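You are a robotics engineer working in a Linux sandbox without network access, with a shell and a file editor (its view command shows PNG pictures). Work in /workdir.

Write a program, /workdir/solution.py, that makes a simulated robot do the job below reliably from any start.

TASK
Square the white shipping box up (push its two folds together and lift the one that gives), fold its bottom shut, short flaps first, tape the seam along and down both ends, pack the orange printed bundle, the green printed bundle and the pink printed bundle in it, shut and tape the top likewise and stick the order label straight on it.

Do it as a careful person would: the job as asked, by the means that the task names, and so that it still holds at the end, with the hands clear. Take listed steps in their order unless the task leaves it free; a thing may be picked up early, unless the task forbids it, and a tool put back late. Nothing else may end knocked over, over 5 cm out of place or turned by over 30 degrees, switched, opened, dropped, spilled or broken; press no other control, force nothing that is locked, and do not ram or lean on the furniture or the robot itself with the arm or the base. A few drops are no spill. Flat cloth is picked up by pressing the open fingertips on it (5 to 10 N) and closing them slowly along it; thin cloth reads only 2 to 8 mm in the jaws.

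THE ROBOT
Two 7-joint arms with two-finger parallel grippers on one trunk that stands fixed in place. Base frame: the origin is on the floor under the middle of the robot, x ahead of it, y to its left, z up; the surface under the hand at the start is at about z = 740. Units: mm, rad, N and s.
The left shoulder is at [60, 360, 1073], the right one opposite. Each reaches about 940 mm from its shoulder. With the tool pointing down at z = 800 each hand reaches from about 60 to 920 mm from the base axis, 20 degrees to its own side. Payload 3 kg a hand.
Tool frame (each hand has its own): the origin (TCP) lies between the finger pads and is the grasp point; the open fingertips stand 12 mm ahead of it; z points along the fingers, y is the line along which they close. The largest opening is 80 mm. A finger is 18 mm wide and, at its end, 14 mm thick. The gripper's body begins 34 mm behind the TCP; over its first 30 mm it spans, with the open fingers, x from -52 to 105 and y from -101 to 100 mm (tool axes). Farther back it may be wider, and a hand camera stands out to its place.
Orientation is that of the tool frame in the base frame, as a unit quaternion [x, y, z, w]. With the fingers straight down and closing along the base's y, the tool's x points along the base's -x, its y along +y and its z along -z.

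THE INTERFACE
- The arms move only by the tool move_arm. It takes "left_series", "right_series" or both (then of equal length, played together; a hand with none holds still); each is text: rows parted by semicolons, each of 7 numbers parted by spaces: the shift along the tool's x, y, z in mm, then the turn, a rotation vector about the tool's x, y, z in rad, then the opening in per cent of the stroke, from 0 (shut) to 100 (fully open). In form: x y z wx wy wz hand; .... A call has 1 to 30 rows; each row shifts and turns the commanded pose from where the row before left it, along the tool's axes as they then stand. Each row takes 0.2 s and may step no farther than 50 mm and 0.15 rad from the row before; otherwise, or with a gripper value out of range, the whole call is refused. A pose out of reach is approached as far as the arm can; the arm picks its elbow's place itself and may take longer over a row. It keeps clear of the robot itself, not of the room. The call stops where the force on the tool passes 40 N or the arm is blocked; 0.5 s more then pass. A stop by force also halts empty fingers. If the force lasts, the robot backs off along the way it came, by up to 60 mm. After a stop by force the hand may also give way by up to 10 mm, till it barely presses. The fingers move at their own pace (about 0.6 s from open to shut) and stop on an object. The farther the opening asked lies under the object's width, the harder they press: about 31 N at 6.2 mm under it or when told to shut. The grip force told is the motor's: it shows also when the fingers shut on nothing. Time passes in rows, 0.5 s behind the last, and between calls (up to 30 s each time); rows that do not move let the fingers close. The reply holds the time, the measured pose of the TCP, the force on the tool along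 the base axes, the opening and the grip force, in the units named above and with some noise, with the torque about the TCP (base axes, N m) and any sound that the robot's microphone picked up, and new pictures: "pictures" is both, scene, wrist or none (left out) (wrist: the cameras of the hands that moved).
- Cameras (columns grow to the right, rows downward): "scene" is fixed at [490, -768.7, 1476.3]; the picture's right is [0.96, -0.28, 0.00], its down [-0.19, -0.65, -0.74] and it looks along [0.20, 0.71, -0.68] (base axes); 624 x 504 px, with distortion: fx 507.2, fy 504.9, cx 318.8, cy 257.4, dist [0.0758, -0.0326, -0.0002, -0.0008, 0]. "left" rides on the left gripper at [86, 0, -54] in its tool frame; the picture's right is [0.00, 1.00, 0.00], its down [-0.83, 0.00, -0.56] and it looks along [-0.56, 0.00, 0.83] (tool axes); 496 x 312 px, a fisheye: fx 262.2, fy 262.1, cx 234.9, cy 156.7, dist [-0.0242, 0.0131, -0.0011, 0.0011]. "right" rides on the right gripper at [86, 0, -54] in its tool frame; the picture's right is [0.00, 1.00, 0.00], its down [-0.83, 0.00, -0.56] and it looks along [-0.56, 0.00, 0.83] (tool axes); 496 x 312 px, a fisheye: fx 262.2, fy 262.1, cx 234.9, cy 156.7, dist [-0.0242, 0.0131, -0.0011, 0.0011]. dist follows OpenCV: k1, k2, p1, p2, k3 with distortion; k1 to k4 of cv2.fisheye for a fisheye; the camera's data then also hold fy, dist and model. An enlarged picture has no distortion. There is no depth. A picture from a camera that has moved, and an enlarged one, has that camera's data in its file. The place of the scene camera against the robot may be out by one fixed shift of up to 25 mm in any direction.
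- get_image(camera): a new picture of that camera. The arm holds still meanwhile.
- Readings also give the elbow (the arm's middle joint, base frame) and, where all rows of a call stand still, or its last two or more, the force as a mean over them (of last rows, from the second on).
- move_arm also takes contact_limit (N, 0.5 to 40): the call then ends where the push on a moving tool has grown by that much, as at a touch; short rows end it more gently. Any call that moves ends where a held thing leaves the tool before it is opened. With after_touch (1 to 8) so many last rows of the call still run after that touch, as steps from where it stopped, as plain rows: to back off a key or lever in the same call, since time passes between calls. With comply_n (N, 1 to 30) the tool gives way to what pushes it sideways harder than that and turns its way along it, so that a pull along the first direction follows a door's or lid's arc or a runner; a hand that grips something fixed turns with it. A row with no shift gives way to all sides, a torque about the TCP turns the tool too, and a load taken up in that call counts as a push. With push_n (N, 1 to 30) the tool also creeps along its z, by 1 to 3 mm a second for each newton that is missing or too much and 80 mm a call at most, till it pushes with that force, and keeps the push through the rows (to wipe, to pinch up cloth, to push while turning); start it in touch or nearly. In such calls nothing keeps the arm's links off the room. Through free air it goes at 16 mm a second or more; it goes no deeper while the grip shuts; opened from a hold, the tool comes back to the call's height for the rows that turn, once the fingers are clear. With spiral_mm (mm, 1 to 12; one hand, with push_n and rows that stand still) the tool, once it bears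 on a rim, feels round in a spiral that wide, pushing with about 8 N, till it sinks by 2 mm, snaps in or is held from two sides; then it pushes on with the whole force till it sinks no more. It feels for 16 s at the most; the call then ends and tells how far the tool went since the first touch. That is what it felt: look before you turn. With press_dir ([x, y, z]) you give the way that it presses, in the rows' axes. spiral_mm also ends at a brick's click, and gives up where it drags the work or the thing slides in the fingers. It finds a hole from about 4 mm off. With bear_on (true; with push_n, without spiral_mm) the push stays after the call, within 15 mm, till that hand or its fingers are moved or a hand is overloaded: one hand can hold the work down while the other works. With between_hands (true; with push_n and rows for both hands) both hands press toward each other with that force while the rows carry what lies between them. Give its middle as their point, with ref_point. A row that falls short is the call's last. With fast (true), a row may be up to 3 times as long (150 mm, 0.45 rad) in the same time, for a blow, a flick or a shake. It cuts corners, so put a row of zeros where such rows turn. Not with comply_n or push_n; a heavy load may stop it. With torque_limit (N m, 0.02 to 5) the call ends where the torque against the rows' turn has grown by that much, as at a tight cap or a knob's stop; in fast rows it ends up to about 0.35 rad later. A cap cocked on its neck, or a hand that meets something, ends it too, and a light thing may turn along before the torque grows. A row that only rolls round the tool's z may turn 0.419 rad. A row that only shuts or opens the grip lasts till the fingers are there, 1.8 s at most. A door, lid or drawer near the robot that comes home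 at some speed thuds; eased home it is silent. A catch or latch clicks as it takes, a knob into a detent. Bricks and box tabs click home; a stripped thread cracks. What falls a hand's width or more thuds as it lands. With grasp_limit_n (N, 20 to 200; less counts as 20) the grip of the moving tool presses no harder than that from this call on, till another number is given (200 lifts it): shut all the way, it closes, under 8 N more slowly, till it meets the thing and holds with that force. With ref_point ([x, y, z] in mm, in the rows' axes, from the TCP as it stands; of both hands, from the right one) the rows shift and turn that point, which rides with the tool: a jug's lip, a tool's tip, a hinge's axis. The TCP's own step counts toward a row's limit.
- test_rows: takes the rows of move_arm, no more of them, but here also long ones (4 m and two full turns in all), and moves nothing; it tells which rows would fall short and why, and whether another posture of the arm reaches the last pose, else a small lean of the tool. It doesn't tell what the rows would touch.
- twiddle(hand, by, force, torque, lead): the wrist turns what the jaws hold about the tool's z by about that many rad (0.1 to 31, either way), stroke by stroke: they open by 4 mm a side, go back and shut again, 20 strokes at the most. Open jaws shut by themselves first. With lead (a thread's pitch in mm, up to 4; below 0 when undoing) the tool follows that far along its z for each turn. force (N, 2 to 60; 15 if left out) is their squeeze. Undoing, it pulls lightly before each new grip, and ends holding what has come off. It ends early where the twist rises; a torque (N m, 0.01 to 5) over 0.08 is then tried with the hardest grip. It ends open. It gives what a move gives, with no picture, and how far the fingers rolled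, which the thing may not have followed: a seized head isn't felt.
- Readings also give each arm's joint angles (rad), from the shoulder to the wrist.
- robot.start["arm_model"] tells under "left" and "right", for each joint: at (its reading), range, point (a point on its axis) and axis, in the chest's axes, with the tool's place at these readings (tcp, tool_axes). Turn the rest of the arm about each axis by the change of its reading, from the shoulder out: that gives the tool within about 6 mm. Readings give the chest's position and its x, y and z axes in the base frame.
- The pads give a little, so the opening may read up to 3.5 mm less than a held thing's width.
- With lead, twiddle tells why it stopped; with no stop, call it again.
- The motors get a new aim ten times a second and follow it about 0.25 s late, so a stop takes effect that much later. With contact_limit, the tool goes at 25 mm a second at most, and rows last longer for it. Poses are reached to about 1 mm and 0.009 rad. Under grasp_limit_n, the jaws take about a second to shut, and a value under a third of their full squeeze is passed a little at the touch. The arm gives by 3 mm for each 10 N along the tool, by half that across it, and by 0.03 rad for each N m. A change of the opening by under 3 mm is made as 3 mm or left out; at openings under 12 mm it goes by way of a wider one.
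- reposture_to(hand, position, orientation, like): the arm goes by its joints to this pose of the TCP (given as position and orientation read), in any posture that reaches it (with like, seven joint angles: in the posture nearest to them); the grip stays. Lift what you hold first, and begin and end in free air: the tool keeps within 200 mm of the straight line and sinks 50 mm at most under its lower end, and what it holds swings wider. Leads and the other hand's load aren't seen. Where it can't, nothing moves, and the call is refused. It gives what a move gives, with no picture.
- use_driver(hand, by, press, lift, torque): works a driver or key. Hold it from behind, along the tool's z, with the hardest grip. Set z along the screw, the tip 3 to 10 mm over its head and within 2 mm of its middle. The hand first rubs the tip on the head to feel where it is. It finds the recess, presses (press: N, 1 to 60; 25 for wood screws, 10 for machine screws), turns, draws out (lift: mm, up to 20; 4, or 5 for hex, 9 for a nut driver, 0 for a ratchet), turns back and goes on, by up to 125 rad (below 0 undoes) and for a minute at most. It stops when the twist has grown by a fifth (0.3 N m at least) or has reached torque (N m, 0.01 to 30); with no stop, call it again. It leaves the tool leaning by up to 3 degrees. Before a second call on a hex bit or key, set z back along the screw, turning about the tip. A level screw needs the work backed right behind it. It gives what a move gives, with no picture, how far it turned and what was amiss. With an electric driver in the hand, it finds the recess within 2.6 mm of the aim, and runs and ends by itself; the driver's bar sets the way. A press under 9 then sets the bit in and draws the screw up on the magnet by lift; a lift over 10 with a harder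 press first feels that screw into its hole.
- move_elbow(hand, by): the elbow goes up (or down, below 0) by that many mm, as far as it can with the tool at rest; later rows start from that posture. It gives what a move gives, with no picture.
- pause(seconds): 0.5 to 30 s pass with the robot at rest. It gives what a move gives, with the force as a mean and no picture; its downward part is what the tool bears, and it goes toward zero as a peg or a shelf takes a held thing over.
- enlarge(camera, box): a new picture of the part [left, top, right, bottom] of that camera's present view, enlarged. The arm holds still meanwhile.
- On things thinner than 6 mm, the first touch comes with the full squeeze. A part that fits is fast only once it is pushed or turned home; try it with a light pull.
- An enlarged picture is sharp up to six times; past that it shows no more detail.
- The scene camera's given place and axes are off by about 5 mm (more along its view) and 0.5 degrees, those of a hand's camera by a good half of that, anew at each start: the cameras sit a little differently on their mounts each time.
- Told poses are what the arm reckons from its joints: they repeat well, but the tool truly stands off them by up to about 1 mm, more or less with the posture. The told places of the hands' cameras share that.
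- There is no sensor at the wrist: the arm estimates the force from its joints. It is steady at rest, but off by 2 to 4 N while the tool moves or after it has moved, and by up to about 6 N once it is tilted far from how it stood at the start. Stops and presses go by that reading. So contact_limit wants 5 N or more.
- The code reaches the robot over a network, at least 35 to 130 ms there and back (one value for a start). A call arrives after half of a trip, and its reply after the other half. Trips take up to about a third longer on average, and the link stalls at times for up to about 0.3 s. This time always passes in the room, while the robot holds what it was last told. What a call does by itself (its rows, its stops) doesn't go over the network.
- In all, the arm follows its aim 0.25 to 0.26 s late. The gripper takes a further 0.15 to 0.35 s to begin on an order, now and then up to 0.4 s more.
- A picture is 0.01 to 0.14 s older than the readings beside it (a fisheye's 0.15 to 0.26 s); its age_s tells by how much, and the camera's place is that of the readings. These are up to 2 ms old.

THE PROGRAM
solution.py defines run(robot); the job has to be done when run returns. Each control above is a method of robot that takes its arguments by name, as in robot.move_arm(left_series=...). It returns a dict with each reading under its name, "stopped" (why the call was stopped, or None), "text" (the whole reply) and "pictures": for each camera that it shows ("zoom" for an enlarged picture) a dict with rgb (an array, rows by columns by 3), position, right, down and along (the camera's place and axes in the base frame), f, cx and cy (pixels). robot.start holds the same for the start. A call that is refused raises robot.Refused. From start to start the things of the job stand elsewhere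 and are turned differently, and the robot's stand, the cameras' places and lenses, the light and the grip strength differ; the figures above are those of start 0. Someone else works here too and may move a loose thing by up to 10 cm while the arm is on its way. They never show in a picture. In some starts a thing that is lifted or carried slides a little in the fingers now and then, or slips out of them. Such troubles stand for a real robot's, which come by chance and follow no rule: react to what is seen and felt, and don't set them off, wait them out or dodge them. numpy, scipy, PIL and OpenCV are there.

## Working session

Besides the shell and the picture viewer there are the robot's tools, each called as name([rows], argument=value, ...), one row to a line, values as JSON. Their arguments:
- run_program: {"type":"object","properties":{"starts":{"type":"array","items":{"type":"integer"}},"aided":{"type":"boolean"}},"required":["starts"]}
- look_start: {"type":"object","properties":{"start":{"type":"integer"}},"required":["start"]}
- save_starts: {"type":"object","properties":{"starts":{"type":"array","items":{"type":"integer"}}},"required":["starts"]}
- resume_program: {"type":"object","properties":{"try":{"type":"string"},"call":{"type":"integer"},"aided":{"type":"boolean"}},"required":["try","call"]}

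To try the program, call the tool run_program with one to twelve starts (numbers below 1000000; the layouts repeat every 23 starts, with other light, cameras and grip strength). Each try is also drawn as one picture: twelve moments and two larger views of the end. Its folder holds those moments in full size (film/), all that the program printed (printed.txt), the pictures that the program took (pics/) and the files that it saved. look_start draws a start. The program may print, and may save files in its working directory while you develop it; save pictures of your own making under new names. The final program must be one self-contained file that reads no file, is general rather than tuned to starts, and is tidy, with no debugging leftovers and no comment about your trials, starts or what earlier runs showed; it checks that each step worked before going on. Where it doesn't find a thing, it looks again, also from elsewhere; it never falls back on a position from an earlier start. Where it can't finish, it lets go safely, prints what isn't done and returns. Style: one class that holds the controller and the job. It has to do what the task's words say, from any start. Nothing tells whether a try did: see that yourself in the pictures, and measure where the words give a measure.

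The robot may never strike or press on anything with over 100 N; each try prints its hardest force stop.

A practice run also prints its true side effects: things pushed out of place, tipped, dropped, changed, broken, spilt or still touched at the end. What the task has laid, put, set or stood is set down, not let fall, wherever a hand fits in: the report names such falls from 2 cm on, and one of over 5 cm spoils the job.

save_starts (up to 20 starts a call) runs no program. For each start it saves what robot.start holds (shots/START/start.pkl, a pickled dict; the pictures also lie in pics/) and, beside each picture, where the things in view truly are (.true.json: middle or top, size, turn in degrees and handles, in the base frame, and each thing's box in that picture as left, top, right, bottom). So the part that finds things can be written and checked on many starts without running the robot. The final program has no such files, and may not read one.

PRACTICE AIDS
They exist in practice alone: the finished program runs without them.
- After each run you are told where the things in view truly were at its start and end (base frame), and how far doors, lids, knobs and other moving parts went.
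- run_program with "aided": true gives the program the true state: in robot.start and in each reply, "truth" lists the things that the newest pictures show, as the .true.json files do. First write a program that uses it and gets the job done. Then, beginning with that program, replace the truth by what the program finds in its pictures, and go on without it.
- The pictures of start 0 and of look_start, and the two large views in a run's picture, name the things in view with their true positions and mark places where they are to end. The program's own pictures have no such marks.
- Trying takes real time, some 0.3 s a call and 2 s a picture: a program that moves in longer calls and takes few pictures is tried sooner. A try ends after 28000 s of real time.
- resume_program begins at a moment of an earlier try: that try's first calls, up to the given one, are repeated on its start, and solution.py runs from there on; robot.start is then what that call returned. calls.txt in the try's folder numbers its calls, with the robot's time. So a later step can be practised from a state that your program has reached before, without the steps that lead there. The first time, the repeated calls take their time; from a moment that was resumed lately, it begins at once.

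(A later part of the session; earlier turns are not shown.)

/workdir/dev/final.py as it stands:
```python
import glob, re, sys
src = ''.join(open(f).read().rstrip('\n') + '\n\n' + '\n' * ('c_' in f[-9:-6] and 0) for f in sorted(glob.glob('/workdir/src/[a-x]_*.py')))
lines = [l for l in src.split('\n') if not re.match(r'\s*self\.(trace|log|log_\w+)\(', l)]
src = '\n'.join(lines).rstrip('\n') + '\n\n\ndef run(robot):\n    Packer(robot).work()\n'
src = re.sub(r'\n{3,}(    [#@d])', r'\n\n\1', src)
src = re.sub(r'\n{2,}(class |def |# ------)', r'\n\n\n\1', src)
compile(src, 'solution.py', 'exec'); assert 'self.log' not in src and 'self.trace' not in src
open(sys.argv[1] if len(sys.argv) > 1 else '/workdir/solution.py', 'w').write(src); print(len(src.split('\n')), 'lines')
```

run_program(starts=[85,86,87,88,89,90,91,92,93,94,95,96], aided=true)

```text
start 85: the program ran to its end; ended at 1115 s after 426 calls; force stops 0; side effects: none; picture: runs/119_start85/film.png
truly, at the start (base frame, mm): orange printed bundle middle [783.0, 159.0, 754.0], turned 5.0 degrees; white shipping box inside top [653.0, -30.0, 823.0], turned -90.0 degrees; green printed bundle middle [763.0, 240.0, 754.0], turned 176.0 degrees; pink printed bundle middle [922.0, 374.0, 754.0], turned -167.0 degrees; order label middle [768.0, -615.0, 815.0], turned -70.0 degrees; white shipping box back bottom flap middle [607.0, -190.0, 751.0], turned to 0.0 degrees (shut 90.0, open 0.0); white shipping box right bottom flap middle [611.0, -245.0, 745.0], turned to -0.0 degrees (shut 90.0, open 0.0); white shipping box back wall middle [694.0, -190.0, 751.0], turned to 178.0 degrees (shut 90.0, open 0.0); white shipping box right wall middle [694.0, -245.0, 745.0], turned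 to 2.0 degrees (shut 90.0, open 0.0); white shipping box front bottom flap middle [606.0, -30.0, 742.0], turned to 0.0 degrees (shut 90.0, open 0.0); white shipping box left bottom flap middle [610.0, 25.0, 748.0], turned to 0.0 degrees (shut 90.0, open 0.0); white shipping box back top flap middle [780.0, -189.0, 751.0], turned to 0.0 degrees (shut 90.0, open 0.0); white shipping box right top flap middle [776.0, -245.0, 745.0], turned to -0.0 degrees (shut 90.0, open 0.0); white shipping box left wall middle [692.0, 25.0, 748.0], turned to 2.0 degrees (shut 90.0, open 0.0); white shipping box front top flap middle [779.0, -29.0, 742.0], turned to 0.0 degrees (shut 90.0, open 0.0); white shipping box left top flap middle [775.0, 26.0, 748.0], turned to 0.0 degrees (shut 90.0, open 0.0)
truly, at the end (base frame, mm): white shipping box middle [659.0, -155.0, 787.0], turned 161.0 degrees; order label middle [672.0, -112.0, 835.0], turned -109.0 degrees; white shipping box front top flap middle [673.0, -117.0, 833.0], turned to 90.2 degrees (shut 90.0, open 0.0); white shipping box right top flap middle [596.0, -46.0, 829.0], turned to 89.9 degrees (shut 90.0, open 0.0); white shipping box back top flap middle [699.0, -39.0, 833.0], turned to 90.2 degrees (shut 90.0, open 0.0); white shipping box right wall middle [557.0, -32.0, 787.0], turned to 89.6 degrees (shut 90.0, open 0.0); white shipping box left top flap middle [777.0, -110.0, 829.0], turned to 89.9 degrees (shut 90.0, open 0.0)
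truly, parts that move: white shipping box back bottom flap turns from 90 (shut) to 0 (open) degrees: 0 at the start, -0.2 to 90.5 on the way, 90 at the end; white shipping box right bottom flap turns from 90 (shut) to 0 (open) degrees: -0 at the start, -0 to 153.7 on the way, 89.7 at the end; white shipping box back wall turns from 90 (shut) to 0 (open) degrees: 178 at the start, 45 to 178 on the way, 90.4 at the end; white shipping box right wall turns from 90 (shut) to 0 (open) degrees: 2 at the start, 2 to 135 on the way, 89.6 at the end; white shipping box front bottom flap turns from 90 (shut) to 0 (open) degrees: 0 at the start, 0 to 90.6 on the way, 90 at the end; white shipping box left bottom flap turns from 90 (shut) to 0 (open) degrees: 0 at the start, 0 to 154.8 on the way, 89.7 at the end; white shipping box back top flap turns from 90 (shut) to 0 (open) degrees: 0 at the start, -144.7 to 90.3 on the way, 90.2 at the end; white shipping box right top flap turns from 90 (shut) to 0 (open) degrees: -0 at the start, -0 to 121.3 on the way, 89.9 at the end
!! call 244 stopped in row 10 (left hand): the held thing left the tool; the commanded pose is now the measured one []
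!! thud at 244
RETRY lay_in stopped in row 10 (left hand): the held thing left the tool; the commanded pose is now the measured one;
== end 426 {'left': (0.8, 'j4', 425), 'right': (0.81, 'j4', 426)}

start 86: the program ran to its end; ended at 1099 s after 431 calls; force stops 0; side effects: none; picture: runs/119_start86/film.png
truly, at the start (base frame, mm): white shipping box middle [679.0, -3.0, 742.0], turned -85.0 degrees; orange printed bundle middle [758.0, 202.0, 754.0], turned -1.0 degrees; white shipping box inside top [640.0, -6.0, 823.0], turned -85.0 degrees; green printed bundle middle [782.0, 281.0, 754.0], turned -2.0 degrees; pink printed bundle middle [839.0, 389.0, 754.0], turned -16.0 degrees; order label middle [785.0, -551.0, 815.0], turned -85.0 degrees; white shipping box back bottom flap middle [606.0, -169.0, 751.0], turned to 0.0 degrees (shut 90.0, open 0.0); white shipping box back wall middle [692.0, -162.0, 751.0], turned to 178.0 degrees (shut 90.0, open 0.0); white shipping box front bottom flap middle [593.0, -10.0, 742.0], turned to 0.0 degrees (shut 90.0, open 0.0); white shipping box back top flap middle [778.0, -155.0, 751.0], turned to 0.0 degrees (shut 90.0, open 0.0); white shipping box left wall middle [675.0, 52.0, 748.0], turned to 2.0 degrees (shut 90.0, open 0.0); white shipping box left bottom flap middle [593.0, 46.0, 748.0], turned to 0.0 degrees (shut 90.0, open 0.0); white shipping box left top flap middle [757.0, 59.0, 748.0], turned to 0.0 degrees (shut 90.0, open 0.0); red tape gun middle [786.0, -372.0, 769.0], turned 11.0 degrees; white shipping box front top flap middle [765.0, 4.0, 742.0], turned to 0.0 degrees (shut 90.0, open 0.0)
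truly, at the end (base frame, mm): white shipping box middle [667.0, -153.0, 787.0], turned 164.0 degrees; order label middle [674.0, -111.0, 835.0], turned -105.0 degrees; white shipping box front top flap middle [678.0, -114.0, 833.0], turned to 90.2 degrees (shut 90.0, open 0.0); white shipping box right top flap middle [594.0, -45.0, 829.0], turned to 89.9 degrees (shut 90.0, open 0.0); white shipping box right wall middle [555.0, -35.0, 787.0], turned to 87.7 degrees (shut 90.0, open 0.0); white shipping box back top flap middle [695.0, -33.0, 833.0], turned to 90.2 degrees (shut 90.0, open 0.0); white shipping box left top flap middle [778.0, -102.0, 829.0], turned to 89.9 degrees (shut 90.0, open 0.0)
truly, parts that move: white shipping box back bottom flap turns from 90 (shut) to 0 (open) degrees: 0 at the start, -0.4 to 90.4 on the way, 90 at the end; white shipping box back wall turns from 90 (shut) to 0 (open) degrees: 178 at the start, 45 to 178 on the way, 92.3 at the end; white shipping box front bottom flap turns from 90 (shut) to 0 (open) degrees: 0 at the start, -0.2 to 90.3 on the way, 90 at the end; white shipping box back top flap turns from 90 (shut) to 0 (open) degrees: 0 at the start, -145.5 to 90.3 on the way, 90.2 at the end; white shipping box left wall turns from 90 (shut) to 0 (open) degrees: 2 at the start, 2 to 135 on the way, 87.7 at the end; white shipping box left bottom flap turns from 90 (shut) to 0 (open) degrees: 0 at the start, 0 to 149.6 on the way, 89.7 at the end; white shipping box left top flap turns from 90 (shut) to 0 (open) degrees: 0 at the start, 0 to 124.3 on the way, 89.9 at the end; white shipping box front top flap turns from 90 (shut) to 0 (open) degrees: 0 at the start, -149.4 to 90.3 on the way, 90.2 at the end
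!! call 223 stopped in row 10 (left hand): the held thing left the tool; the commanded pose is now the measured one []
RETRY lay_in stopped in row 10 (left hand): the held thing left the tool; the commanded pose is now the measured one;
== end 431 {'left': (0.81, 'j4', 431), 'right': (0.81, 'j4', 431)}

start 87: the program ran to its end; ended at 1072 s after 401 calls; force stops 0; side effects: none; picture: runs/119_start87/film.png
truly, at the start (base frame, mm): white shipping box middle [712.0, 105.0, 742.0], turned -87.0 degrees; orange printed bundle middle [764.0, 314.0, 754.0], turned -2.0 degrees; white shipping box inside top [673.0, 103.0, 823.0], turned -87.0 degrees; green printed bundle middle [761.0, 396.0, 754.0], turned -1.0 degrees; pink printed bundle middle [815.0, 539.0, 754.0], turned 26.0 degrees; order label middle [883.0, -445.0, 815.0], turned -112.0 degrees; white shipping box back bottom flap middle [635.0, -60.0, 751.0], turned to 0.0 degrees (shut 90.0, open 0.0); white shipping box back wall middle [721.0, -55.0, 751.0], turned to 178.0 degrees (shut 90.0, open 0.0); white shipping box left bottom flap middle [627.0, 155.0, 748.0], turned to 0.0 degrees (shut 90.0, open 0.0); white shipping box left wall middle [709.0, 160.0, 748.0], turned to 2.0 degrees (shut 90.0, open 0.0); red tape gun middle [772.0, -263.0, 769.0], turned 11.0 degrees; white shipping box back top flap middle [808.0, -50.0, 751.0], turned to 0.0 degrees (shut 90.0, open 0.0); white shipping box front bottom flap middle [626.0, 100.0, 742.0], turned to 0.0 degrees (shut 90.0, open 0.0); white shipping box left top flap middle [791.0, 165.0, 748.0], turned to 0.0 degrees (shut 90.0, open 0.0)
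truly, at the end (base frame, mm): white shipping box middle [656.0, -63.0, 787.0], turned 162.0 degrees; order label middle [670.0, -20.0, 835.0], turned -108.0 degrees; white shipping box right top flap middle [591.0, 45.0, 829.0], turned to 89.9 degrees (shut 90.0, open 0.0); white shipping box right wall middle [552.0, 58.0, 787.0], turned to 89.8 degrees (shut 90.0, open 0.0); white shipping box back top flap middle [695.0, 54.0, 833.0], turned to 90.2 degrees (shut 90.0, open 0.0); white shipping box front top flap middle [669.0, -24.0, 833.0], turned to 90.2 degrees (shut 90.0, open 0.0); white shipping box back wall middle [707.0, 93.0, 787.0], turned to 90.2 degrees (shut 90.0, open 0.0)
truly, parts that move: white shipping box back bottom flap turns from 90 (shut) to 0 (open) degrees: 0 at the start, 0 to 90.4 on the way, 90 at the end; white shipping box back wall turns from 90 (shut) to 0 (open) degrees: 178 at the start, 45 to 178 on the way, 90.2 at the end; white shipping box left bottom flap turns from 90 (shut) to 0 (open) degrees: 0 at the start, 0 to 150.8 on the way, 89.7 at the end; white shipping box left wall turns from 90 (shut) to 0 (open) degrees: 2 at the start, 2 to 135 on the way, 89.8 at the end; white shipping box back top flap turns from 90 (shut) to 0 (open) degrees: 0 at the start, -144.2 to 90.3 on the way, 90.2 at the end; white shipping box front bottom flap turns from 90 (shut) to 0 (open) degrees: 0 at the start, 0 to 90.4 on the way, 90 at the end; white shipping box left top flap turns from 90 (shut) to 0 (open) degrees: 0 at the start, 0 to 121.9 on the way, 89.9 at the end; white shipping box front top flap turns from 90 (shut) to 0 (open) degrees: 0 at the start, -150.5 to 90.3 on the way, 90.2 at the end
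== end 401 {'left': (0.8, 'j4', 400), 'right': (0.8, 'j4', 401)}

start 88: the program ran to its end; ended at 1147 s after 455 calls; force stops 0; side effects: none; picture: runs/119_start88/film.png
truly, at the start (base frame, mm): white shipping box middle [682.0, -6.0, 742.0], turned -83.0 degrees; orange printed bundle middle [747.0, 210.0, 754.0], turned 3.0 degrees; white shipping box inside top [642.0, -11.0, 823.0], turned -83.0 degrees; green printed bundle middle [927.0, 296.0, 754.0], turned -178.0 degrees; pink printed bundle middle [785.0, 449.0, 754.0], turned -8.0 degrees; order label middle [737.0, -538.0, 815.0], turned -81.0 degrees; white shipping box back bottom flap middle [615.0, -175.0, 751.0], turned to 0.0 degrees (shut 90.0, open 0.0); white shipping box right bottom flap middle [625.0, -229.0, 745.0], turned to -0.0 degrees (shut 90.0, open 0.0); white shipping box left bottom flap middle [593.0, 39.0, 748.0], turned to 0.0 degrees (shut 90.0, open 0.0); white shipping box left wall middle [675.0, 49.0, 748.0], turned to 2.0 degrees (shut 90.0, open 0.0); white shipping box back wall middle [700.0, -165.0, 751.0], turned to 178.0 degrees (shut 90.0, open 0.0); white shipping box right wall middle [707.0, -220.0, 745.0], turned to 2.0 degrees (shut 90.0, open 0.0); white shipping box left top flap middle [757.0, 59.0, 748.0], turned to 0.0 degrees (shut 90.0, open 0.0); white shipping box front bottom flap middle [596.0, -16.0, 742.0], turned to 0.0 degrees (shut 90.0, open 0.0); white shipping box front top flap middle [767.0, 4.0, 742.0], turned to 0.0 degrees (shut 90.0, open 0.0); white shipping box back top flap middle [786.0, -155.0, 751.0], turned to 0.0 degrees (shut 90.0, open 0.0)
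truly, at the end (base frame, mm): white shipping box middle [662.0, -147.0, 787.0], turned 163.0 degrees; order label middle [668.0, -103.0, 835.0], turned -107.0 degrees; white shipping box front top flap middle [674.0, -108.0, 833.0], turned to 90.2 degrees (shut 90.0, open 0.0); white shipping box right top flap middle [594.0, -40.0, 829.0], turned to 89.9 degrees (shut 90.0, open 0.0); white shipping box right wall middle [555.0, -28.0, 787.0], turned to 89.4 degrees (shut 90.0, open 0.0); white shipping box back top flap middle [697.0, -29.0, 833.0], turned to 90.2 degrees (shut 90.0, open 0.0); white shipping box left top flap middle [777.0, -98.0, 829.0], turned to 89.9 degrees (shut 90.0, open 0.0)
truly, parts that move: white shipping box back bottom flap turns from 90 (shut) to 0 (open) degrees: 0 at the start, -0.1 to 90.5 on the way, 90 at the end; white shipping box right bottom flap turns from 90 (shut) to 0 (open) degrees: -0 at the start, -0 to 152.6 on the way, 89.7 at the end; white shipping box left bottom flap turns from 90 (shut) to 0 (open) degrees: 0 at the start, 0 to 151.4 on the way, 89.7 at the end; white shipping box left wall turns from 90 (shut) to 0 (open) degrees: 2 at the start, 2 to 135 on the way, 89.4 at the end; white shipping box back wall turns from 90 (shut) to 0 (open) degrees: 178 at the start, 45 to 178 on the way, 90.6 at the end; white shipping box right wall turns from 90 (shut) to 0 (open) degrees: 2 at the start, 2 to 135 on the way, 89.4 at the end; white shipping box left top flap turns from 90 (shut) to 0 (open) degrees: 0 at the start, 0 to 120.7 on the way, 89.9 at the end; white shipping box front bottom flap turns from 90 (shut) to 0 (open) degrees: 0 at the start, 0 to 90.4 on the way, 90 at the end
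!! call 237 stopped in row 5 (left hand): the held thing left the tool; the commanded pose is now the measured one []
RETRY lay_in stopped in row 5 (left hand): the held thing left the tool; the commanded pose is now the measured one;
!! call 261 stopped in row 18 (left hand): the held thing left the tool; the commanded pose is now the measured one []
RETRY lay_in stopped in row 18 (left hand): the held thing left the tool; the commanded pose is now the measured one;
pink v29 0.99 e[ 0 -1  0] MOVED [ -36.5 -179.2  -72.6]
== end 455 {'left': (0.8, 'j4', 454), 'right': (0.81, 'j4', 455)}

start 89: the program ran to its end; ended at 1073 s after 404 calls; force stops 0; side effects: none; picture: runs/119_start89/film.png
truly, at the start (base frame, mm): white shipping box middle [650.0, 159.0, 742.0], turned -66.0 degrees; orange printed bundle middle [795.0, 350.0, 754.0], turned -2.0 degrees; white shipping box inside top [614.0, 143.0, 823.0], turned -66.0 degrees; green printed bundle middle [734.0, 437.0, 754.0], turned 10.0 degrees; pink printed bundle middle [742.0, 565.0, 754.0], turned 14.0 degrees; order label middle [896.0, -387.0, 815.0], turned -117.0 degrees; white shipping box back bottom flap middle [638.0, -22.0, 751.0], turned to 0.0 degrees (shut 90.0, open 0.0); white shipping box front bottom flap middle [572.0, 123.0, 742.0], turned to 0.0 degrees (shut 90.0, open 0.0); white shipping box back wall middle [716.0, 14.0, 751.0], turned to 178.0 degrees (shut 90.0, open 0.0); white shipping box left bottom flap middle [552.0, 175.0, 748.0], turned to 0.0 degrees (shut 90.0, open 0.0); red tape gun middle [733.0, -215.0, 769.0], turned -3.0 degrees; white shipping box left wall middle [627.0, 209.0, 748.0], turned to 2.0 degrees (shut 90.0, open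 0.0); white shipping box back top flap middle [795.0, 49.0, 751.0], turned to 0.0 degrees (shut 90.0, open 0.0)
truly, at the end (base frame, mm): white shipping box middle [636.0, -48.0, 787.0], turned 169.0 degrees; order label middle [648.0, -6.0, 835.0], turned -100.0 degrees; white shipping box right top flap middle [555.0, 51.0, 829.0], turned to 89.9 degrees (shut 90.0, open 0.0); white shipping box back top flap middle [656.0, 73.0, 833.0], turned to 90.2 degrees (shut 90.0, open 0.0); white shipping box back wall middle [664.0, 113.0, 787.0], turned to 90.9 degrees (shut 90.0, open 0.0); white shipping box right wall middle [515.0, 58.0, 787.0], turned to 89.1 degrees (shut 90.0, open 0.0); white shipping box front top flap middle [643.0, -8.0, 833.0], turned to 90.2 degrees (shut 90.0, open 0.0); red tape gun middle [734.0, -216.0, 769.0], turned -2.0 degrees
truly, parts that move: white shipping box back bottom flap turns from 90 (shut) to 0 (open) degrees: 0 at the start, 0 to 90.4 on the way, 90 at the end; white shipping box front bottom flap turns from 90 (shut) to 0 (open) degrees: 0 at the start, 0 to 90.5 on the way, 90 at the end; white shipping box back wall turns from 90 (shut) to 0 (open) degrees: 178 at the start, 45 to 178 on the way, 90.9 at the end; white shipping box left bottom flap turns from 90 (shut) to 0 (open) degrees: 0 at the start, 0 to 153.5 on the way, 89.7 at the end; white shipping box left wall turns from 90 (shut) to 0 (open) degrees: 2 at the start, 2 to 135 on the way, 89.1 at the end; white shipping box back top flap turns from 90 (shut) to 0 (open) degrees: 0 at the start, -145.3 to 90.3 on the way, 90.2 at the end; white shipping box left top flap turns from 90 (shut) to 0 (open) degrees: 0 at the start, 0 to 126.1 on the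 way, 89.9 at the end; white shipping box front top flap turns from 90 (shut) to 0 (open) degrees: 0 at the start, -149.1 to 90.3 on the way, 90.2 at the end
== end 404 {'left': (0.81, 'j4', 404), 'right': (0.8, 'j4', 404)}

start 90: the program ran to its end; ended at 1037 s after 398 calls; force stops 0; side effects: none; picture: runs/119_start90/film.png
truly, at the start (base frame, mm): white shipping box middle [703.0, 137.0, 742.0], turned -87.0 degrees; orange printed bundle middle [804.0, 373.0, 754.0], turned -171.0 degrees; white shipping box inside top [663.0, 135.0, 823.0], turned -87.0 degrees; green printed bundle middle [850.0, 547.0, 754.0], turned -170.0 degrees; pink printed bundle middle [789.0, 459.0, 754.0], turned 4.0 degrees; order label middle [880.0, -433.0, 815.0], turned -87.0 degrees; white shipping box right bottom flap middle [630.0, -81.0, 745.0], turned to -0.0 degrees (shut 90.0, open 0.0); white shipping box back bottom flap middle [624.0, -27.0, 751.0], turned to 0.0 degrees (shut 90.0, open 0.0); white shipping box back wall middle [710.0, -23.0, 751.0], turned to 178.0 degrees (shut 90.0, open 0.0); white shipping box back top flap middle [796.0, -19.0, 751.0], turned to 0.0 degrees (shut 90.0, open 0.0); red tape gun middle [803.0, -258.0, 769.0], turned -10.0 degrees; white shipping box front bottom flap middle [616.0, 133.0, 742.0], turned to 0.0 degrees (shut 90.0, open 0.0); white shipping box front top flap middle [789.0, 141.0, 742.0], turned to 0.0 degrees (shut 90.0, open 0.0); white shipping box left bottom flap middle [618.0, 188.0, 748.0], turned to 0.0 degrees (shut 90.0, open 0.0); white shipping box left wall middle [700.0, 192.0, 748.0], turned to 2.0 degrees (shut 90.0, open 0.0); white shipping box left top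 flap middle [783.0, 196.0, 748.0], turned to 0.0 degrees (shut 90.0, open 0.0)
truly, at the end (base frame, mm): white shipping box middle [664.0, -82.0, 787.0], turned 165.0 degrees; order label middle [675.0, -39.0, 835.0], turned -105.0 degrees; white shipping box right top flap middle [592.0, 22.0, 829.0], turned to 89.9 degrees (shut 90.0, open 0.0); white shipping box front top flap middle [674.0, -42.0, 833.0], turned to 90.2 degrees (shut 90.0, open 0.0); white shipping box back top flap middle [696.0, 37.0, 833.0], turned to 90.2 degrees (shut 90.0, open 0.0); white shipping box right wall middle [553.0, 32.0, 787.0], turned to 90.3 degrees (shut 90.0, open 0.0); white shipping box back wall middle [707.0, 76.0, 787.0], turned to 89.7 degrees (shut 90.0, open 0.0)
truly, parts that move: white shipping box right bottom flap turns from 90 (shut) to 0 (open) degrees: -0 at the start, -0 to 151 on the way, 89.7 at the end; white shipping box back bottom flap turns from 90 (shut) to 0 (open) degrees: 0 at the start, -0.2 to 90.4 on the way, 90 at the end; white shipping box back wall turns from 90 (shut) to 0 (open) degrees: 178 at the start, 45 to 178 on the way, 89.7 at the end; white shipping box back top flap turns from 90 (shut) to 0 (open) degrees: 0 at the start, -145.2 to 90.3 on the way, 90.2 at the end; white shipping box front bottom flap turns from 90 (shut) to 0 (open) degrees: 0 at the start, -0.1 to 90.4 on the way, 90 at the end; white shipping box front top flap turns from 90 (shut) to 0 (open) degrees: 0 at the start, -147.7 to 90.3 on the way, 90.2 at the end; white shipping box left bottom flap turns from 90 (shut) to 0 (open) degrees: 0 at the start, 0 to 151.9 on the way, 89.7 at the end; white shipping box left wall turns from 90 (shut) to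 0 (open) degrees: 2 at the start, 2 to 135 on the way, 90.3 at the end
== end 398 {'left': (0.81, 'j4', 398), 'right': (0.81, 'j4', 398)}

start 91: the program ran to its end; ended at 1129 s after 418 calls; force stops 0; side effects: none; picture: runs/119_start91/film.png
truly, at the start (base frame, mm): white shipping box middle [753.0, 74.0, 742.0], turned -91.0 degrees; orange printed bundle middle [723.0, 264.0, 754.0], turned -8.0 degrees; white shipping box inside top [714.0, 75.0, 823.0], turned -91.0 degrees; green printed bundle middle [734.0, 340.0, 754.0], turned -1.0 degrees; pink printed bundle middle [716.0, 411.0, 754.0], turned 4.0 degrees; order label middle [820.0, -483.0, 815.0], turned -113.0 degrees; white shipping box back bottom flap middle [663.0, -83.0, 751.0], turned to 0.0 degrees (shut 90.0, open 0.0); red tape gun middle [712.0, -311.0, 769.0], turned 9.0 degrees; white shipping box back wall middle [750.0, -86.0, 751.0], turned to 178.0 degrees (shut 90.0, open 0.0); white shipping box left bottom flap middle [672.0, 131.0, 748.0], turned to 0.0 degrees (shut 90.0, open 0.0); white shipping box front bottom flap middle [667.0, 76.0, 742.0], turned to 0.0 degrees (shut 90.0, open 0.0); white shipping box left wall middle [755.0, 129.0, 748.0], turned to 2.0 degrees (shut 90.0, open 0.0); white shipping box back top flap middle [836.0, -88.0, 751.0], turned to 0.0 degrees (shut 90.0, open 0.0)
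truly, at the end (base frame, mm): white shipping box middle [625.0, -98.0, 787.0], turned 166.0 degrees; order label middle [638.0, -54.0, 835.0], turned -105.0 degrees; white shipping box front top flap middle [635.0, -58.0, 833.0], turned to 90.2 degrees (shut 90.0, open 0.0); red tape gun middle [707.0, -310.0, 769.0], turned 10.0 degrees; white shipping box right top flap middle [552.0, 6.0, 829.0], turned to 89.9 degrees (shut 90.0, open 0.0); white shipping box back top flap middle [656.0, 22.0, 833.0], turned to 90.2 degrees (shut 90.0, open 0.0); white shipping box back wall middle [666.0, 61.0, 787.0], turned to 90.1 degrees (shut 90.0, open 0.0); white shipping box right wall middle [513.0, 16.0, 787.0], turned to 89.9 degrees (shut 90.0, open 0.0)
truly, parts that move: white shipping box back bottom flap turns from 90 (shut) to 0 (open) degrees: 0 at the start, 0 to 90.4 on the way, 90 at the end; white shipping box back wall turns from 90 (shut) to 0 (open) degrees: 178 at the start, 45 to 178 on the way, 90.1 at the end; white shipping box left bottom flap turns from 90 (shut) to 0 (open) degrees: 0 at the start, 0 to 151.2 on the way, 89.7 at the end; white shipping box front bottom flap turns from 90 (shut) to 0 (open) degrees: 0 at the start, -0.2 to 90.4 on the way, 90 at the end; white shipping box left wall turns from 90 (shut) to 0 (open) degrees: 2 at the start, 2 to 135 on the way, 89.9 at the end; white shipping box back top flap turns from 90 (shut) to 0 (open) degrees: 0 at the start, -145.7 to 90.3 on the way, 90.2 at the end; white shipping box left top flap turns from 90 (shut) to 0 (open) degrees: 0 at the start, 0 to 118.3 on the way, 89.9 at the end; white shipping box front top flap turns from 90 (shut) to 0 (open) degrees: 0 at the start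, -150.2 to 90.3 on the way, 90.2 at the end
!! call 210 stopped in row 6 (left hand): the held thing left the tool; the commanded pose is now the measured one []
!! thud at 210
RETRY lay_in stopped in row 6 (left hand): the held thing left the tool; the commanded pose is now the measured one;
green v24 0.20 0.07 0.20 0.11 0.43 0.10 0.43 0.11 0.71 0.07 0.71 0.09 e[-2  1 -1] MOVED [-11.4 -49.4   8. ]
== end 418 {'left': (0.8, 'j4', 417), 'right': (0.8, 'j4', 418)}

start 92: the program ran to its end; ended at 1060 s after 409 calls; force stops 0; side effects: none; picture: runs/119_start92/film.png
truly, at the start (base frame, mm): white shipping box middle [703.0, 70.0, 742.0], turned -90.0 degrees; orange printed bundle middle [728.0, 265.0, 754.0], turned 1.0 degrees; white shipping box inside top [663.0, 70.0, 823.0], turned -90.0 degrees; green printed bundle middle [734.0, 340.0, 754.0], turned -1.0 degrees; pink printed bundle middle [692.0, 502.0, 754.0], turned 147.0 degrees; order label middle [773.0, -465.0, 815.0], turned -90.0 degrees; white shipping box back bottom flap middle [617.0, -90.0, 751.0], turned to 0.0 degrees (shut 90.0, open 0.0); white shipping box back wall middle [703.0, -90.0, 751.0], turned to 178.0 degrees (shut 90.0, open 0.0); red tape gun middle [742.0, -326.0, 769.0], turned 2.0 degrees; white shipping box back top flap middle [789.0, -90.0, 751.0], turned to 0.0 degrees (shut 90.0, open 0.0); white shipping box left bottom flap middle [621.0, 125.0, 748.0], turned to 0.0 degrees (shut 90.0, open 0.0); white shipping box front bottom flap middle [617.0, 70.0, 742.0], turned to 0.0 degrees (shut 90.0, open 0.0); white shipping box left wall middle [703.0, 125.0, 748.0], turned to 2.0 degrees (shut 90.0, open 0.0); label feeder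 middle [799.0, -465.0, 777.0], turned -90.0 degrees; white shipping box front top flap middle [789.0, 70.0, 742.0], turned to 0.0 degrees (shut 90.0, open 0.0); white shipping box left top flap middle [785.0, 125.0, 748.0], turned to 0.0 degrees (shut 90.0, open 0.0)
truly, at the end (base frame, mm): white shipping box middle [633.0, -96.0, 787.0], turned 168.0 degrees; order label middle [641.0, -53.0, 835.0], turned -102.0 degrees; white shipping box front top flap middle [642.0, -56.0, 833.0], turned to 90.2 degrees (shut 90.0, open 0.0); white shipping box right top flap middle [556.0, 5.0, 829.0], turned to 89.9 degrees (shut 90.0, open 0.0); red tape gun middle [720.0, -288.0, 769.0], turned 3.0 degrees; white shipping box back top flap middle [657.0, 25.0, 833.0], turned to 90.2 degrees (shut 90.0, open 0.0); white shipping box back wall middle [666.0, 64.0, 787.0], turned to 90.8 degrees (shut 90.0, open 0.0); white shipping box right wall middle [516.0, 13.0, 787.0], turned to 89.2 degrees (shut 90.0, open 0.0)
truly, parts that move: white shipping box back bottom flap turns from 90 (shut) to 0 (open) degrees: 0 at the start, -0.4 to 90.5 on the way, 90 at the end; white shipping box back wall turns from 90 (shut) to 0 (open) degrees: 178 at the start, 45 to 178 on the way, 90.8 at the end; white shipping box back top flap turns from 90 (shut) to 0 (open) degrees: 0 at the start, -146.7 to 90.3 on the way, 90.2 at the end; white shipping box left bottom flap turns from 90 (shut) to 0 (open) degrees: 0 at the start, 0 to 153.4 on the way, 89.7 at the end; white shipping box front bottom flap turns from 90 (shut) to 0 (open) degrees: 0 at the start, -0.1 to 90.5 on the way, 90 at the end; white shipping box left wall turns from 90 (shut) to 0 (open) degrees: 2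 at the start, 2 to 135 on the way, 89.2 at the end; white shipping box front top flap turns from 90 (shut) to 0 (open) degrees: 0 at the start, -147.8 to 90.3 on the way, 90.2 at the end; white shipping box left top flap turns from 90 (shut) to 0 (open) degrees: 0 at the start, 0 to 125.2 on the way, 89.9 at the end
== end 409 {'left': (0.8, 'j4', 408), 'right': (0.8, 'j4', 409)}

start 93: the program ran to its end; ended at 1062 s after 406 calls; force stops 0; side effects: none; picture: runs/119_start93/film.png
truly, at the start (base frame, mm): white shipping box middle [654.0, -73.0, 742.0], turned -96.0 degrees; orange printed bundle middle [696.0, 145.0, 754.0], turned 5.0 degrees; white shipping box inside top [615.0, -69.0, 823.0], turned -96.0 degrees; green printed bundle middle [728.0, 234.0, 754.0], turned -3.0 degrees; pink printed bundle middle [723.0, 315.0, 754.0], turned 6.0 degrees; order label middle [711.0, -589.0, 815.0], turned -100.0 degrees; white shipping box back bottom flap middle [552.0, -223.0, 751.0], turned to 0.0 degrees (shut 90.0, open 0.0); white shipping box right bottom flap middle [550.0, -278.0, 745.0], turned to -0.0 degrees (shut 90.0, open 0.0); white shipping box back wall middle [638.0, -232.0, 751.0], turned to 178.0 degrees (shut 90.0, open 0.0); white shipping box right wall middle [632.0, -287.0, 745.0], turned to 2.0 degrees (shut 90.0, open 0.0); white shipping box front bottom flap middle [569.0, -64.0, 742.0], turned to 0.0 degrees (shut 90.0, open 0.0); white shipping box back top flap middle [724.0, -241.0, 751.0], turned to 0.0 degrees (shut 90.0, open 0.0); white shipping box left bottom flap middle [578.0, -10.0, 748.0], turned to 0.0 degrees (shut 90.0, open 0.0); white shipping box right top flap middle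 [714.0, -295.0, 745.0], turned to -0.0 degrees (shut 90.0, open 0.0); white shipping box left wall middle [660.0, -18.0, 748.0], turned to 2.0 degrees (shut 90.0, open 0.0); white shipping box front top flap middle [740.0, -82.0, 742.0], turned to 0.0 degrees (shut 90.0, open 0.0)
truly, at the end (base frame, mm): white shipping box middle [626.0, -176.0, 787.0], turned 162.0 degrees; order label middle [640.0, -133.0, 835.0], turned -108.0 degrees; white shipping box front top flap middle [639.0, -138.0, 833.0], turned to 90.2 degrees (shut 90.0, open 0.0); white shipping box right top flap middle [560.0, -68.0, 829.0], turned to 89.9 degrees (shut 90.0, open 0.0); white shipping box back top flap middle [663.0, -59.0, 833.0], turned to 90.2 degrees (shut 90.0, open 0.0); white shipping box left top flap middle [742.0, -129.0, 829.0], turned to 89.9 degrees (shut 90.0, open 0.0); white shipping box right wall middle [521.0, -55.0, 787.0], turned to 89.4 degrees (shut 90.0, open 0.0)
truly, parts that move: white shipping box back bottom flap turns from 90 (shut) to 0 (open) degrees: 0 at the start, -0.2 to 90.4 on the way, 90 at the end; white shipping box right bottom flap turns from 90 (shut) to 0 (open) degrees: -0 at the start, -0 to 151.3 on the way, 89.7 at the end; white shipping box back wall turns from 90 (shut) to 0 (open) degrees: 178 at the start, 45 to 178 on the way, 90.6 at the end; white shipping box right wall turns from 90 (shut) to 0 (open) degrees: 2 at the start, 2 to 135 on the way, 89.4 at the end; white shipping box front bottom flap turns from 90 (shut) to 0 (open) degrees: 0 at the start, -0.1 to 90.4 on the way, 90 at the end; white shipping box back top flap turns from 90 (shut) to 0 (open) degrees: 0 at the start, -144 to 90.3 on the way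, 90.2 at the end; white shipping box left bottom flap turns from 90 (shut) to 0 (open) degrees: 0 at the start, 0 to 151.7 on the way, 89.7 at the end; white shipping box right top flap turns from 90 (shut) to 0 (open) degrees: -0 at the start, -0 to 123.7 on the way, 89.9 at the end
== end 406 {'left': (0.81, 'j4', 405), 'right': (0.81, 'j4', 406)}

start 94: the program ran to its end; ended at 1044 s after 399 calls; force stops 0; side effects: none; picture: runs/119_start94/film.png
truly, at the start (base frame, mm): white shipping box middle [724.0, 63.0, 742.0], turned -93.0 degrees; orange printed bundle middle [747.0, 253.0, 754.0], turned -5.0 degrees; white shipping box inside top [685.0, 65.0, 823.0], turned -93.0 degrees; green printed bundle middle [790.0, 336.0, 754.0], turned 5.0 degrees; pink printed bundle middle [821.0, 405.0, 754.0], turned -180.0 degrees; order label middle [797.0, -504.0, 815.0], turned -75.0 degrees; white shipping box right bottom flap middle [632.0, -148.0, 745.0], turned to -0.0 degrees (shut 90.0, open 0.0); white shipping box back bottom flap middle [631.0, -93.0, 751.0], turned to 0.0 degrees (shut 90.0, open 0.0); white shipping box right wall middle [714.0, -152.0, 745.0], turned to 2.0 degrees (shut 90.0, open 0.0); white shipping box back wall middle [717.0, -97.0, 751.0], turned to 178.0 degrees (shut 90.0, open 0.0); red tape gun middle [751.0, -307.0, 769.0], turned 5.0 degrees; white shipping box back top flap middle [803.0, -101.0, 751.0], turned to 0.0 degrees (shut 90.0, open 0.0); white shipping box left bottom flap middle [644.0, 122.0, 748.0], turned to 0.0 degrees (shut 90.0, open 0.0); white shipping box left wall middle [727.0, 118.0, 748.0], turned to 2.0 degrees (shut 90.0, open 0.0); white shipping box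 front bottom flap middle [638.0, 67.0, 742.0], turned to 0.0 degrees (shut 90.0, open 0.0); white shipping box front top flap middle [810.0, 59.0, 742.0], turned to 0.0 degrees (shut 90.0, open 0.0)
truly, at the end (base frame, mm): white shipping box middle [642.0, -118.0, 787.0], turned 168.0 degrees; order label middle [649.0, -75.0, 835.0], turned -102.0 degrees; white shipping box front top flap middle [651.0, -78.0, 833.0], turned to 90.2 degrees (shut 90.0, open 0.0); white shipping box right top flap middle [564.0, -16.0, 829.0], turned to 89.9 degrees (shut 90.0, open 0.0); red tape gun middle [747.0, -308.0, 769.0], turned 7.0 degrees; white shipping box back top flap middle [664.0, 3.0, 833.0], turned to 90.2 degrees (shut 90.0, open 0.0); white shipping box left top flap middle [751.0, -59.0, 829.0], turned to 89.9 degrees (shut 90.0, open 0.0)
truly, parts that move: white shipping box right bottom flap turns from 90 (shut) to 0 (open) degrees: -0 at the start, -0 to 152.2 on the way, 89.7 at the end; white shipping box back bottom flap turns from 90 (shut) to 0 (open) degrees: 0 at the start, 0 to 90.4 on the way, 90 at the end; white shipping box right wall turns from 90 (shut) to 0 (open) degrees: 2 at the start, 2 to 135 on the way, 88.2 at the end; white shipping box back wall turns from 90 (shut) to 0 (open) degrees: 178 at the start, 45 to 178 on the way, 91.8 at the end; white shipping box back top flap turns from 90 (shut) to 0 (open) degrees: 0 at the start, -144.3 to 90.3 on the way, 90.2 at the end; white shipping box left bottom flap turns from 90 (shut) to 0 (open) degrees: 0 at the start, 0 to 154.5 on the way, 89.7 at the end; white shipping box left wall turns from 90 (shut) to 0 (open) degrees: 2 at the start, 2 to 135 on the way, 88.2 at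 the end; white shipping box front bottom flap turns from 90 (shut) to 0 (open) degrees: 0 at the start, -0.2 to 90.4 on the way, 90 at the end
== end 399 {'left': (0.8, 'j4', 398), 'right': (0.8, 'j4', 399)}

start 95: the program ran to its end; ended at 1135 s after 422 calls; force stops 0; side effects: none; picture: runs/119_start95/film.png
truly, at the start (base frame, mm): white shipping box middle [673.0, 49.0, 742.0], turned -89.0 degrees; orange printed bundle middle [853.0, -87.0, 754.0], turned -90.0 degrees; white shipping box inside top [633.0, 48.0, 823.0], turned -89.0 degrees; green printed bundle middle [749.0, 271.0, 754.0], turned -165.0 degrees; pink printed bundle middle [842.0, 438.0, 754.0], turned -11.0 degrees; order label middle [691.0, -555.0, 815.0], turned -67.0 degrees; white shipping box back wall middle [675.0, -111.0, 751.0], turned to 178.0 degrees (shut 90.0, open 0.0); white shipping box back bottom flap middle [589.0, -112.0, 751.0], turned to 0.0 degrees (shut 90.0, open 0.0); red tape gun middle [742.0, -357.0, 769.0], turned -1.0 degrees; white shipping box back top flap middle [762.0, -110.0, 751.0], turned to 0.0 degrees (shut 90.0, open 0.0); white shipping box left bottom flap middle [589.0, 103.0, 748.0], turned to 0.0 degrees (shut 90.0, open 0.0); white shipping box left wall middle [672.0, 104.0, 748.0], turned to 2.0 degrees (shut 90.0, open 0.0); white shipping box front bottom flap middle [586.0, 48.0, 742.0], turned to 0.0 degrees (shut 90.0, open 0.0); label feeder middle [715.0, -545.0, 777.0], turned -67.0 degrees; white shipping box front top flap middle [759.0, 50.0, 742.0], turned to 0.0 degrees (shut 90.0, open 0.0); white shipping box left top flap middle [754.0, 105.0, 748.0], turned to 0.0 degrees (shut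 90.0, open 0.0)
truly, at the end (base frame, mm): white shipping box middle [640.0, -41.0, 787.0], turned 169.0 degrees; order label middle [649.0, 1.0, 835.0], turned -101.0 degrees; white shipping box right top flap middle [561.0, 58.0, 829.0], turned to 89.9 degrees (shut 90.0, open 0.0); white shipping box back top flap middle [663.0, 80.0, 833.0], turned to 90.2 degrees (shut 90.0, open 0.0); white shipping box right wall middle [521.0, 66.0, 787.0], turned to 89.4 degrees (shut 90.0, open 0.0); white shipping box back wall middle [670.0, 120.0, 787.0], turned to 90.6 degrees (shut 90.0, open 0.0); red tape gun middle [736.0, -343.0, 769.0], turned -1.0 degrees; white shipping box front top flap middle [648.0, -1.0, 833.0], turned to 90.2 degrees (shut 90.0, open 0.0)
truly, parts that move: white shipping box back wall turns from 90 (shut) to 0 (open) degrees: 178 at the start, 45 to 178 on the way, 90.6 at the end; white shipping box back bottom flap turns from 90 (shut) to 0 (open) degrees: 0 at the start, 0 to 90.5 on the way, 90 at the end; white shipping box back top flap turns from 90 (shut) to 0 (open) degrees: 0 at the start, -144.8 to 90.3 on the way, 90.2 at the end; white shipping box left bottom flap turns from 90 (shut) to 0 (open) degrees: 0 at the start, 0 to 152.6 on the way, 89.7 at the end; white shipping box left wall turns from 90 (shut) to 0 (open) degrees: 2 at the start, 2 to 135 on the way, 89.4 at the end; white shipping box front bottom flap turns from 90 (shut) to 0 (open) degrees: 0 at the start, -0.2 to 90.5 on the way, 90 at the end; white shipping box front top flap turns from 90 (shut) to 0 (open) degrees: 0 at the start, -146.6 to 90.3 on the way, 90.2 at the end; white shipping box left top flap turns from 90 (shut) to 0 (open)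 degrees: 0 at the start, 0 to 122.2 on the way, 89.9 at the end
== end 422 {'left': (0.81, 'j4', 422), 'right': (0.81, 'j4', 422)}

start 96: the program ran to its end; ended at 1090 s after 423 calls; force stops 0; side effects: none; picture: runs/119_start96/film.png
truly, at the start (base frame, mm): white shipping box middle [670.0, 129.0, 742.0], turned -94.0 degrees; orange printed bundle middle [731.0, 357.0, 754.0], turned -2.0 degrees; white shipping box inside top [631.0, 132.0, 823.0], turned -94.0 degrees; green printed bundle middle [729.0, 480.0, 754.0], turned 0.0 degrees; pink printed bundle middle [709.0, 568.0, 754.0], turned -179.0 degrees; order label middle [833.0, -398.0, 815.0], turned -78.0 degrees; white shipping box back bottom flap middle [572.0, -23.0, 751.0], turned to 0.0 degrees (shut 90.0, open 0.0); white shipping box back wall middle [658.0, -30.0, 751.0], turned to 178.0 degrees (shut 90.0, open 0.0); white shipping box front bottom flap middle [584.0, 136.0, 742.0], turned to 0.0 degrees (shut 90.0, open 0.0); white shipping box left bottom flap middle [592.0, 191.0, 748.0], turned to 0.0 degrees (shut 90.0, open 0.0); white shipping box back top flap middle [744.0, -37.0, 751.0], turned to 0.0 degrees (shut 90.0, open 0.0); white shipping box left wall middle [674.0, 184.0, 748.0], turned to 2.0 degrees (shut 90.0, open 0.0); white shipping box front top flap middle [756.0, 123.0, 742.0], turned to 0.0 degrees (shut 90.0, open 0.0)
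truly, at the end (base frame, mm): white shipping box middle [643.0, -80.0, 787.0], turned 169.0 degrees; order label middle [644.0, -36.0, 835.0], turned -101.0 degrees; white shipping box right top flap middle [564.0, 18.0, 829.0], turned to 89.9 degrees (shut 90.0, open 0.0); white shipping box front top flap middle [651.0, -40.0, 833.0], turned to 90.2 degrees (shut 90.0, open 0.0); white shipping box back top flap middle [665.0, 41.0, 833.0], turned to 90.2 degrees (shut 90.0, open 0.0); white shipping box back wall middle [673.0, 81.0, 787.0], turned to 90.4 degrees (shut 90.0, open 0.0); white shipping box right wall middle [524.0, 26.0, 787.0], turned to 89.6 degrees (shut 90.0, open 0.0)
truly, parts that move: white shipping box back bottom flap turns from 90 (shut) to 0 (open) degrees: 0 at the start, -0.1 to 90.5 on the way, 90 at the end; white shipping box back wall turns from 90 (shut) to 0 (open) degrees: 178 at the start, 45 to 178 on the way, 90.4 at the end; white shipping box front bottom flap turns from 90 (shut) to 0 (open) degrees: 0 at the start, 0 to 90.5 on the way, 90 at the end; white shipping box left bottom flap turns from 90 (shut) to 0 (open) degrees: 0 at the start, 0 to 153.5 on the way, 89.9 at the end; white shipping box back top flap turns from 90 (shut) to 0 (open) degrees: 0 at the start, -147.5 to 90.3 on the way, 90.2 at the end; white shipping box left wall turns from 90 (shut) to 0 (open) degrees: 2 at the start, 2 to 135 on the way, 89.6 at the end; white shipping box front top flap turns from 90 (shut) to 0 (open) degrees: 0 at the start, -150 to 90.3 on the way, 90.2 at the end; white shipping box left top flap turns from 90 (shut) to 0 (open) degrees: 0 at the start, 0 to 125.8 on the way, 89.9 at the end
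RETRY lay_in stopped in row 22 (left hand): the force on the tool changed by as much as was asked; the commanded pose now lies on the row's line, as far along as the tool got;
pink v28 1.00 e[ 0 -1  0] MOVED [82.  14.4  0. ]
== end 423 {'left': (0.8, 'j4', 422), 'right': (0.81, 'j4', 423)}
```

```bash
cd /workdir && python3 dev/final.py && wc -l solution.py && awk 'length>120' solution.py | wc -l && python3 -c "import ast;ast.parse(open('solution.py').read())" && grep -n "trace\|self.log\|truth\|pickle\|open(" solution.py | head
```

```text
1671 lines
1670 solution.py
0
```

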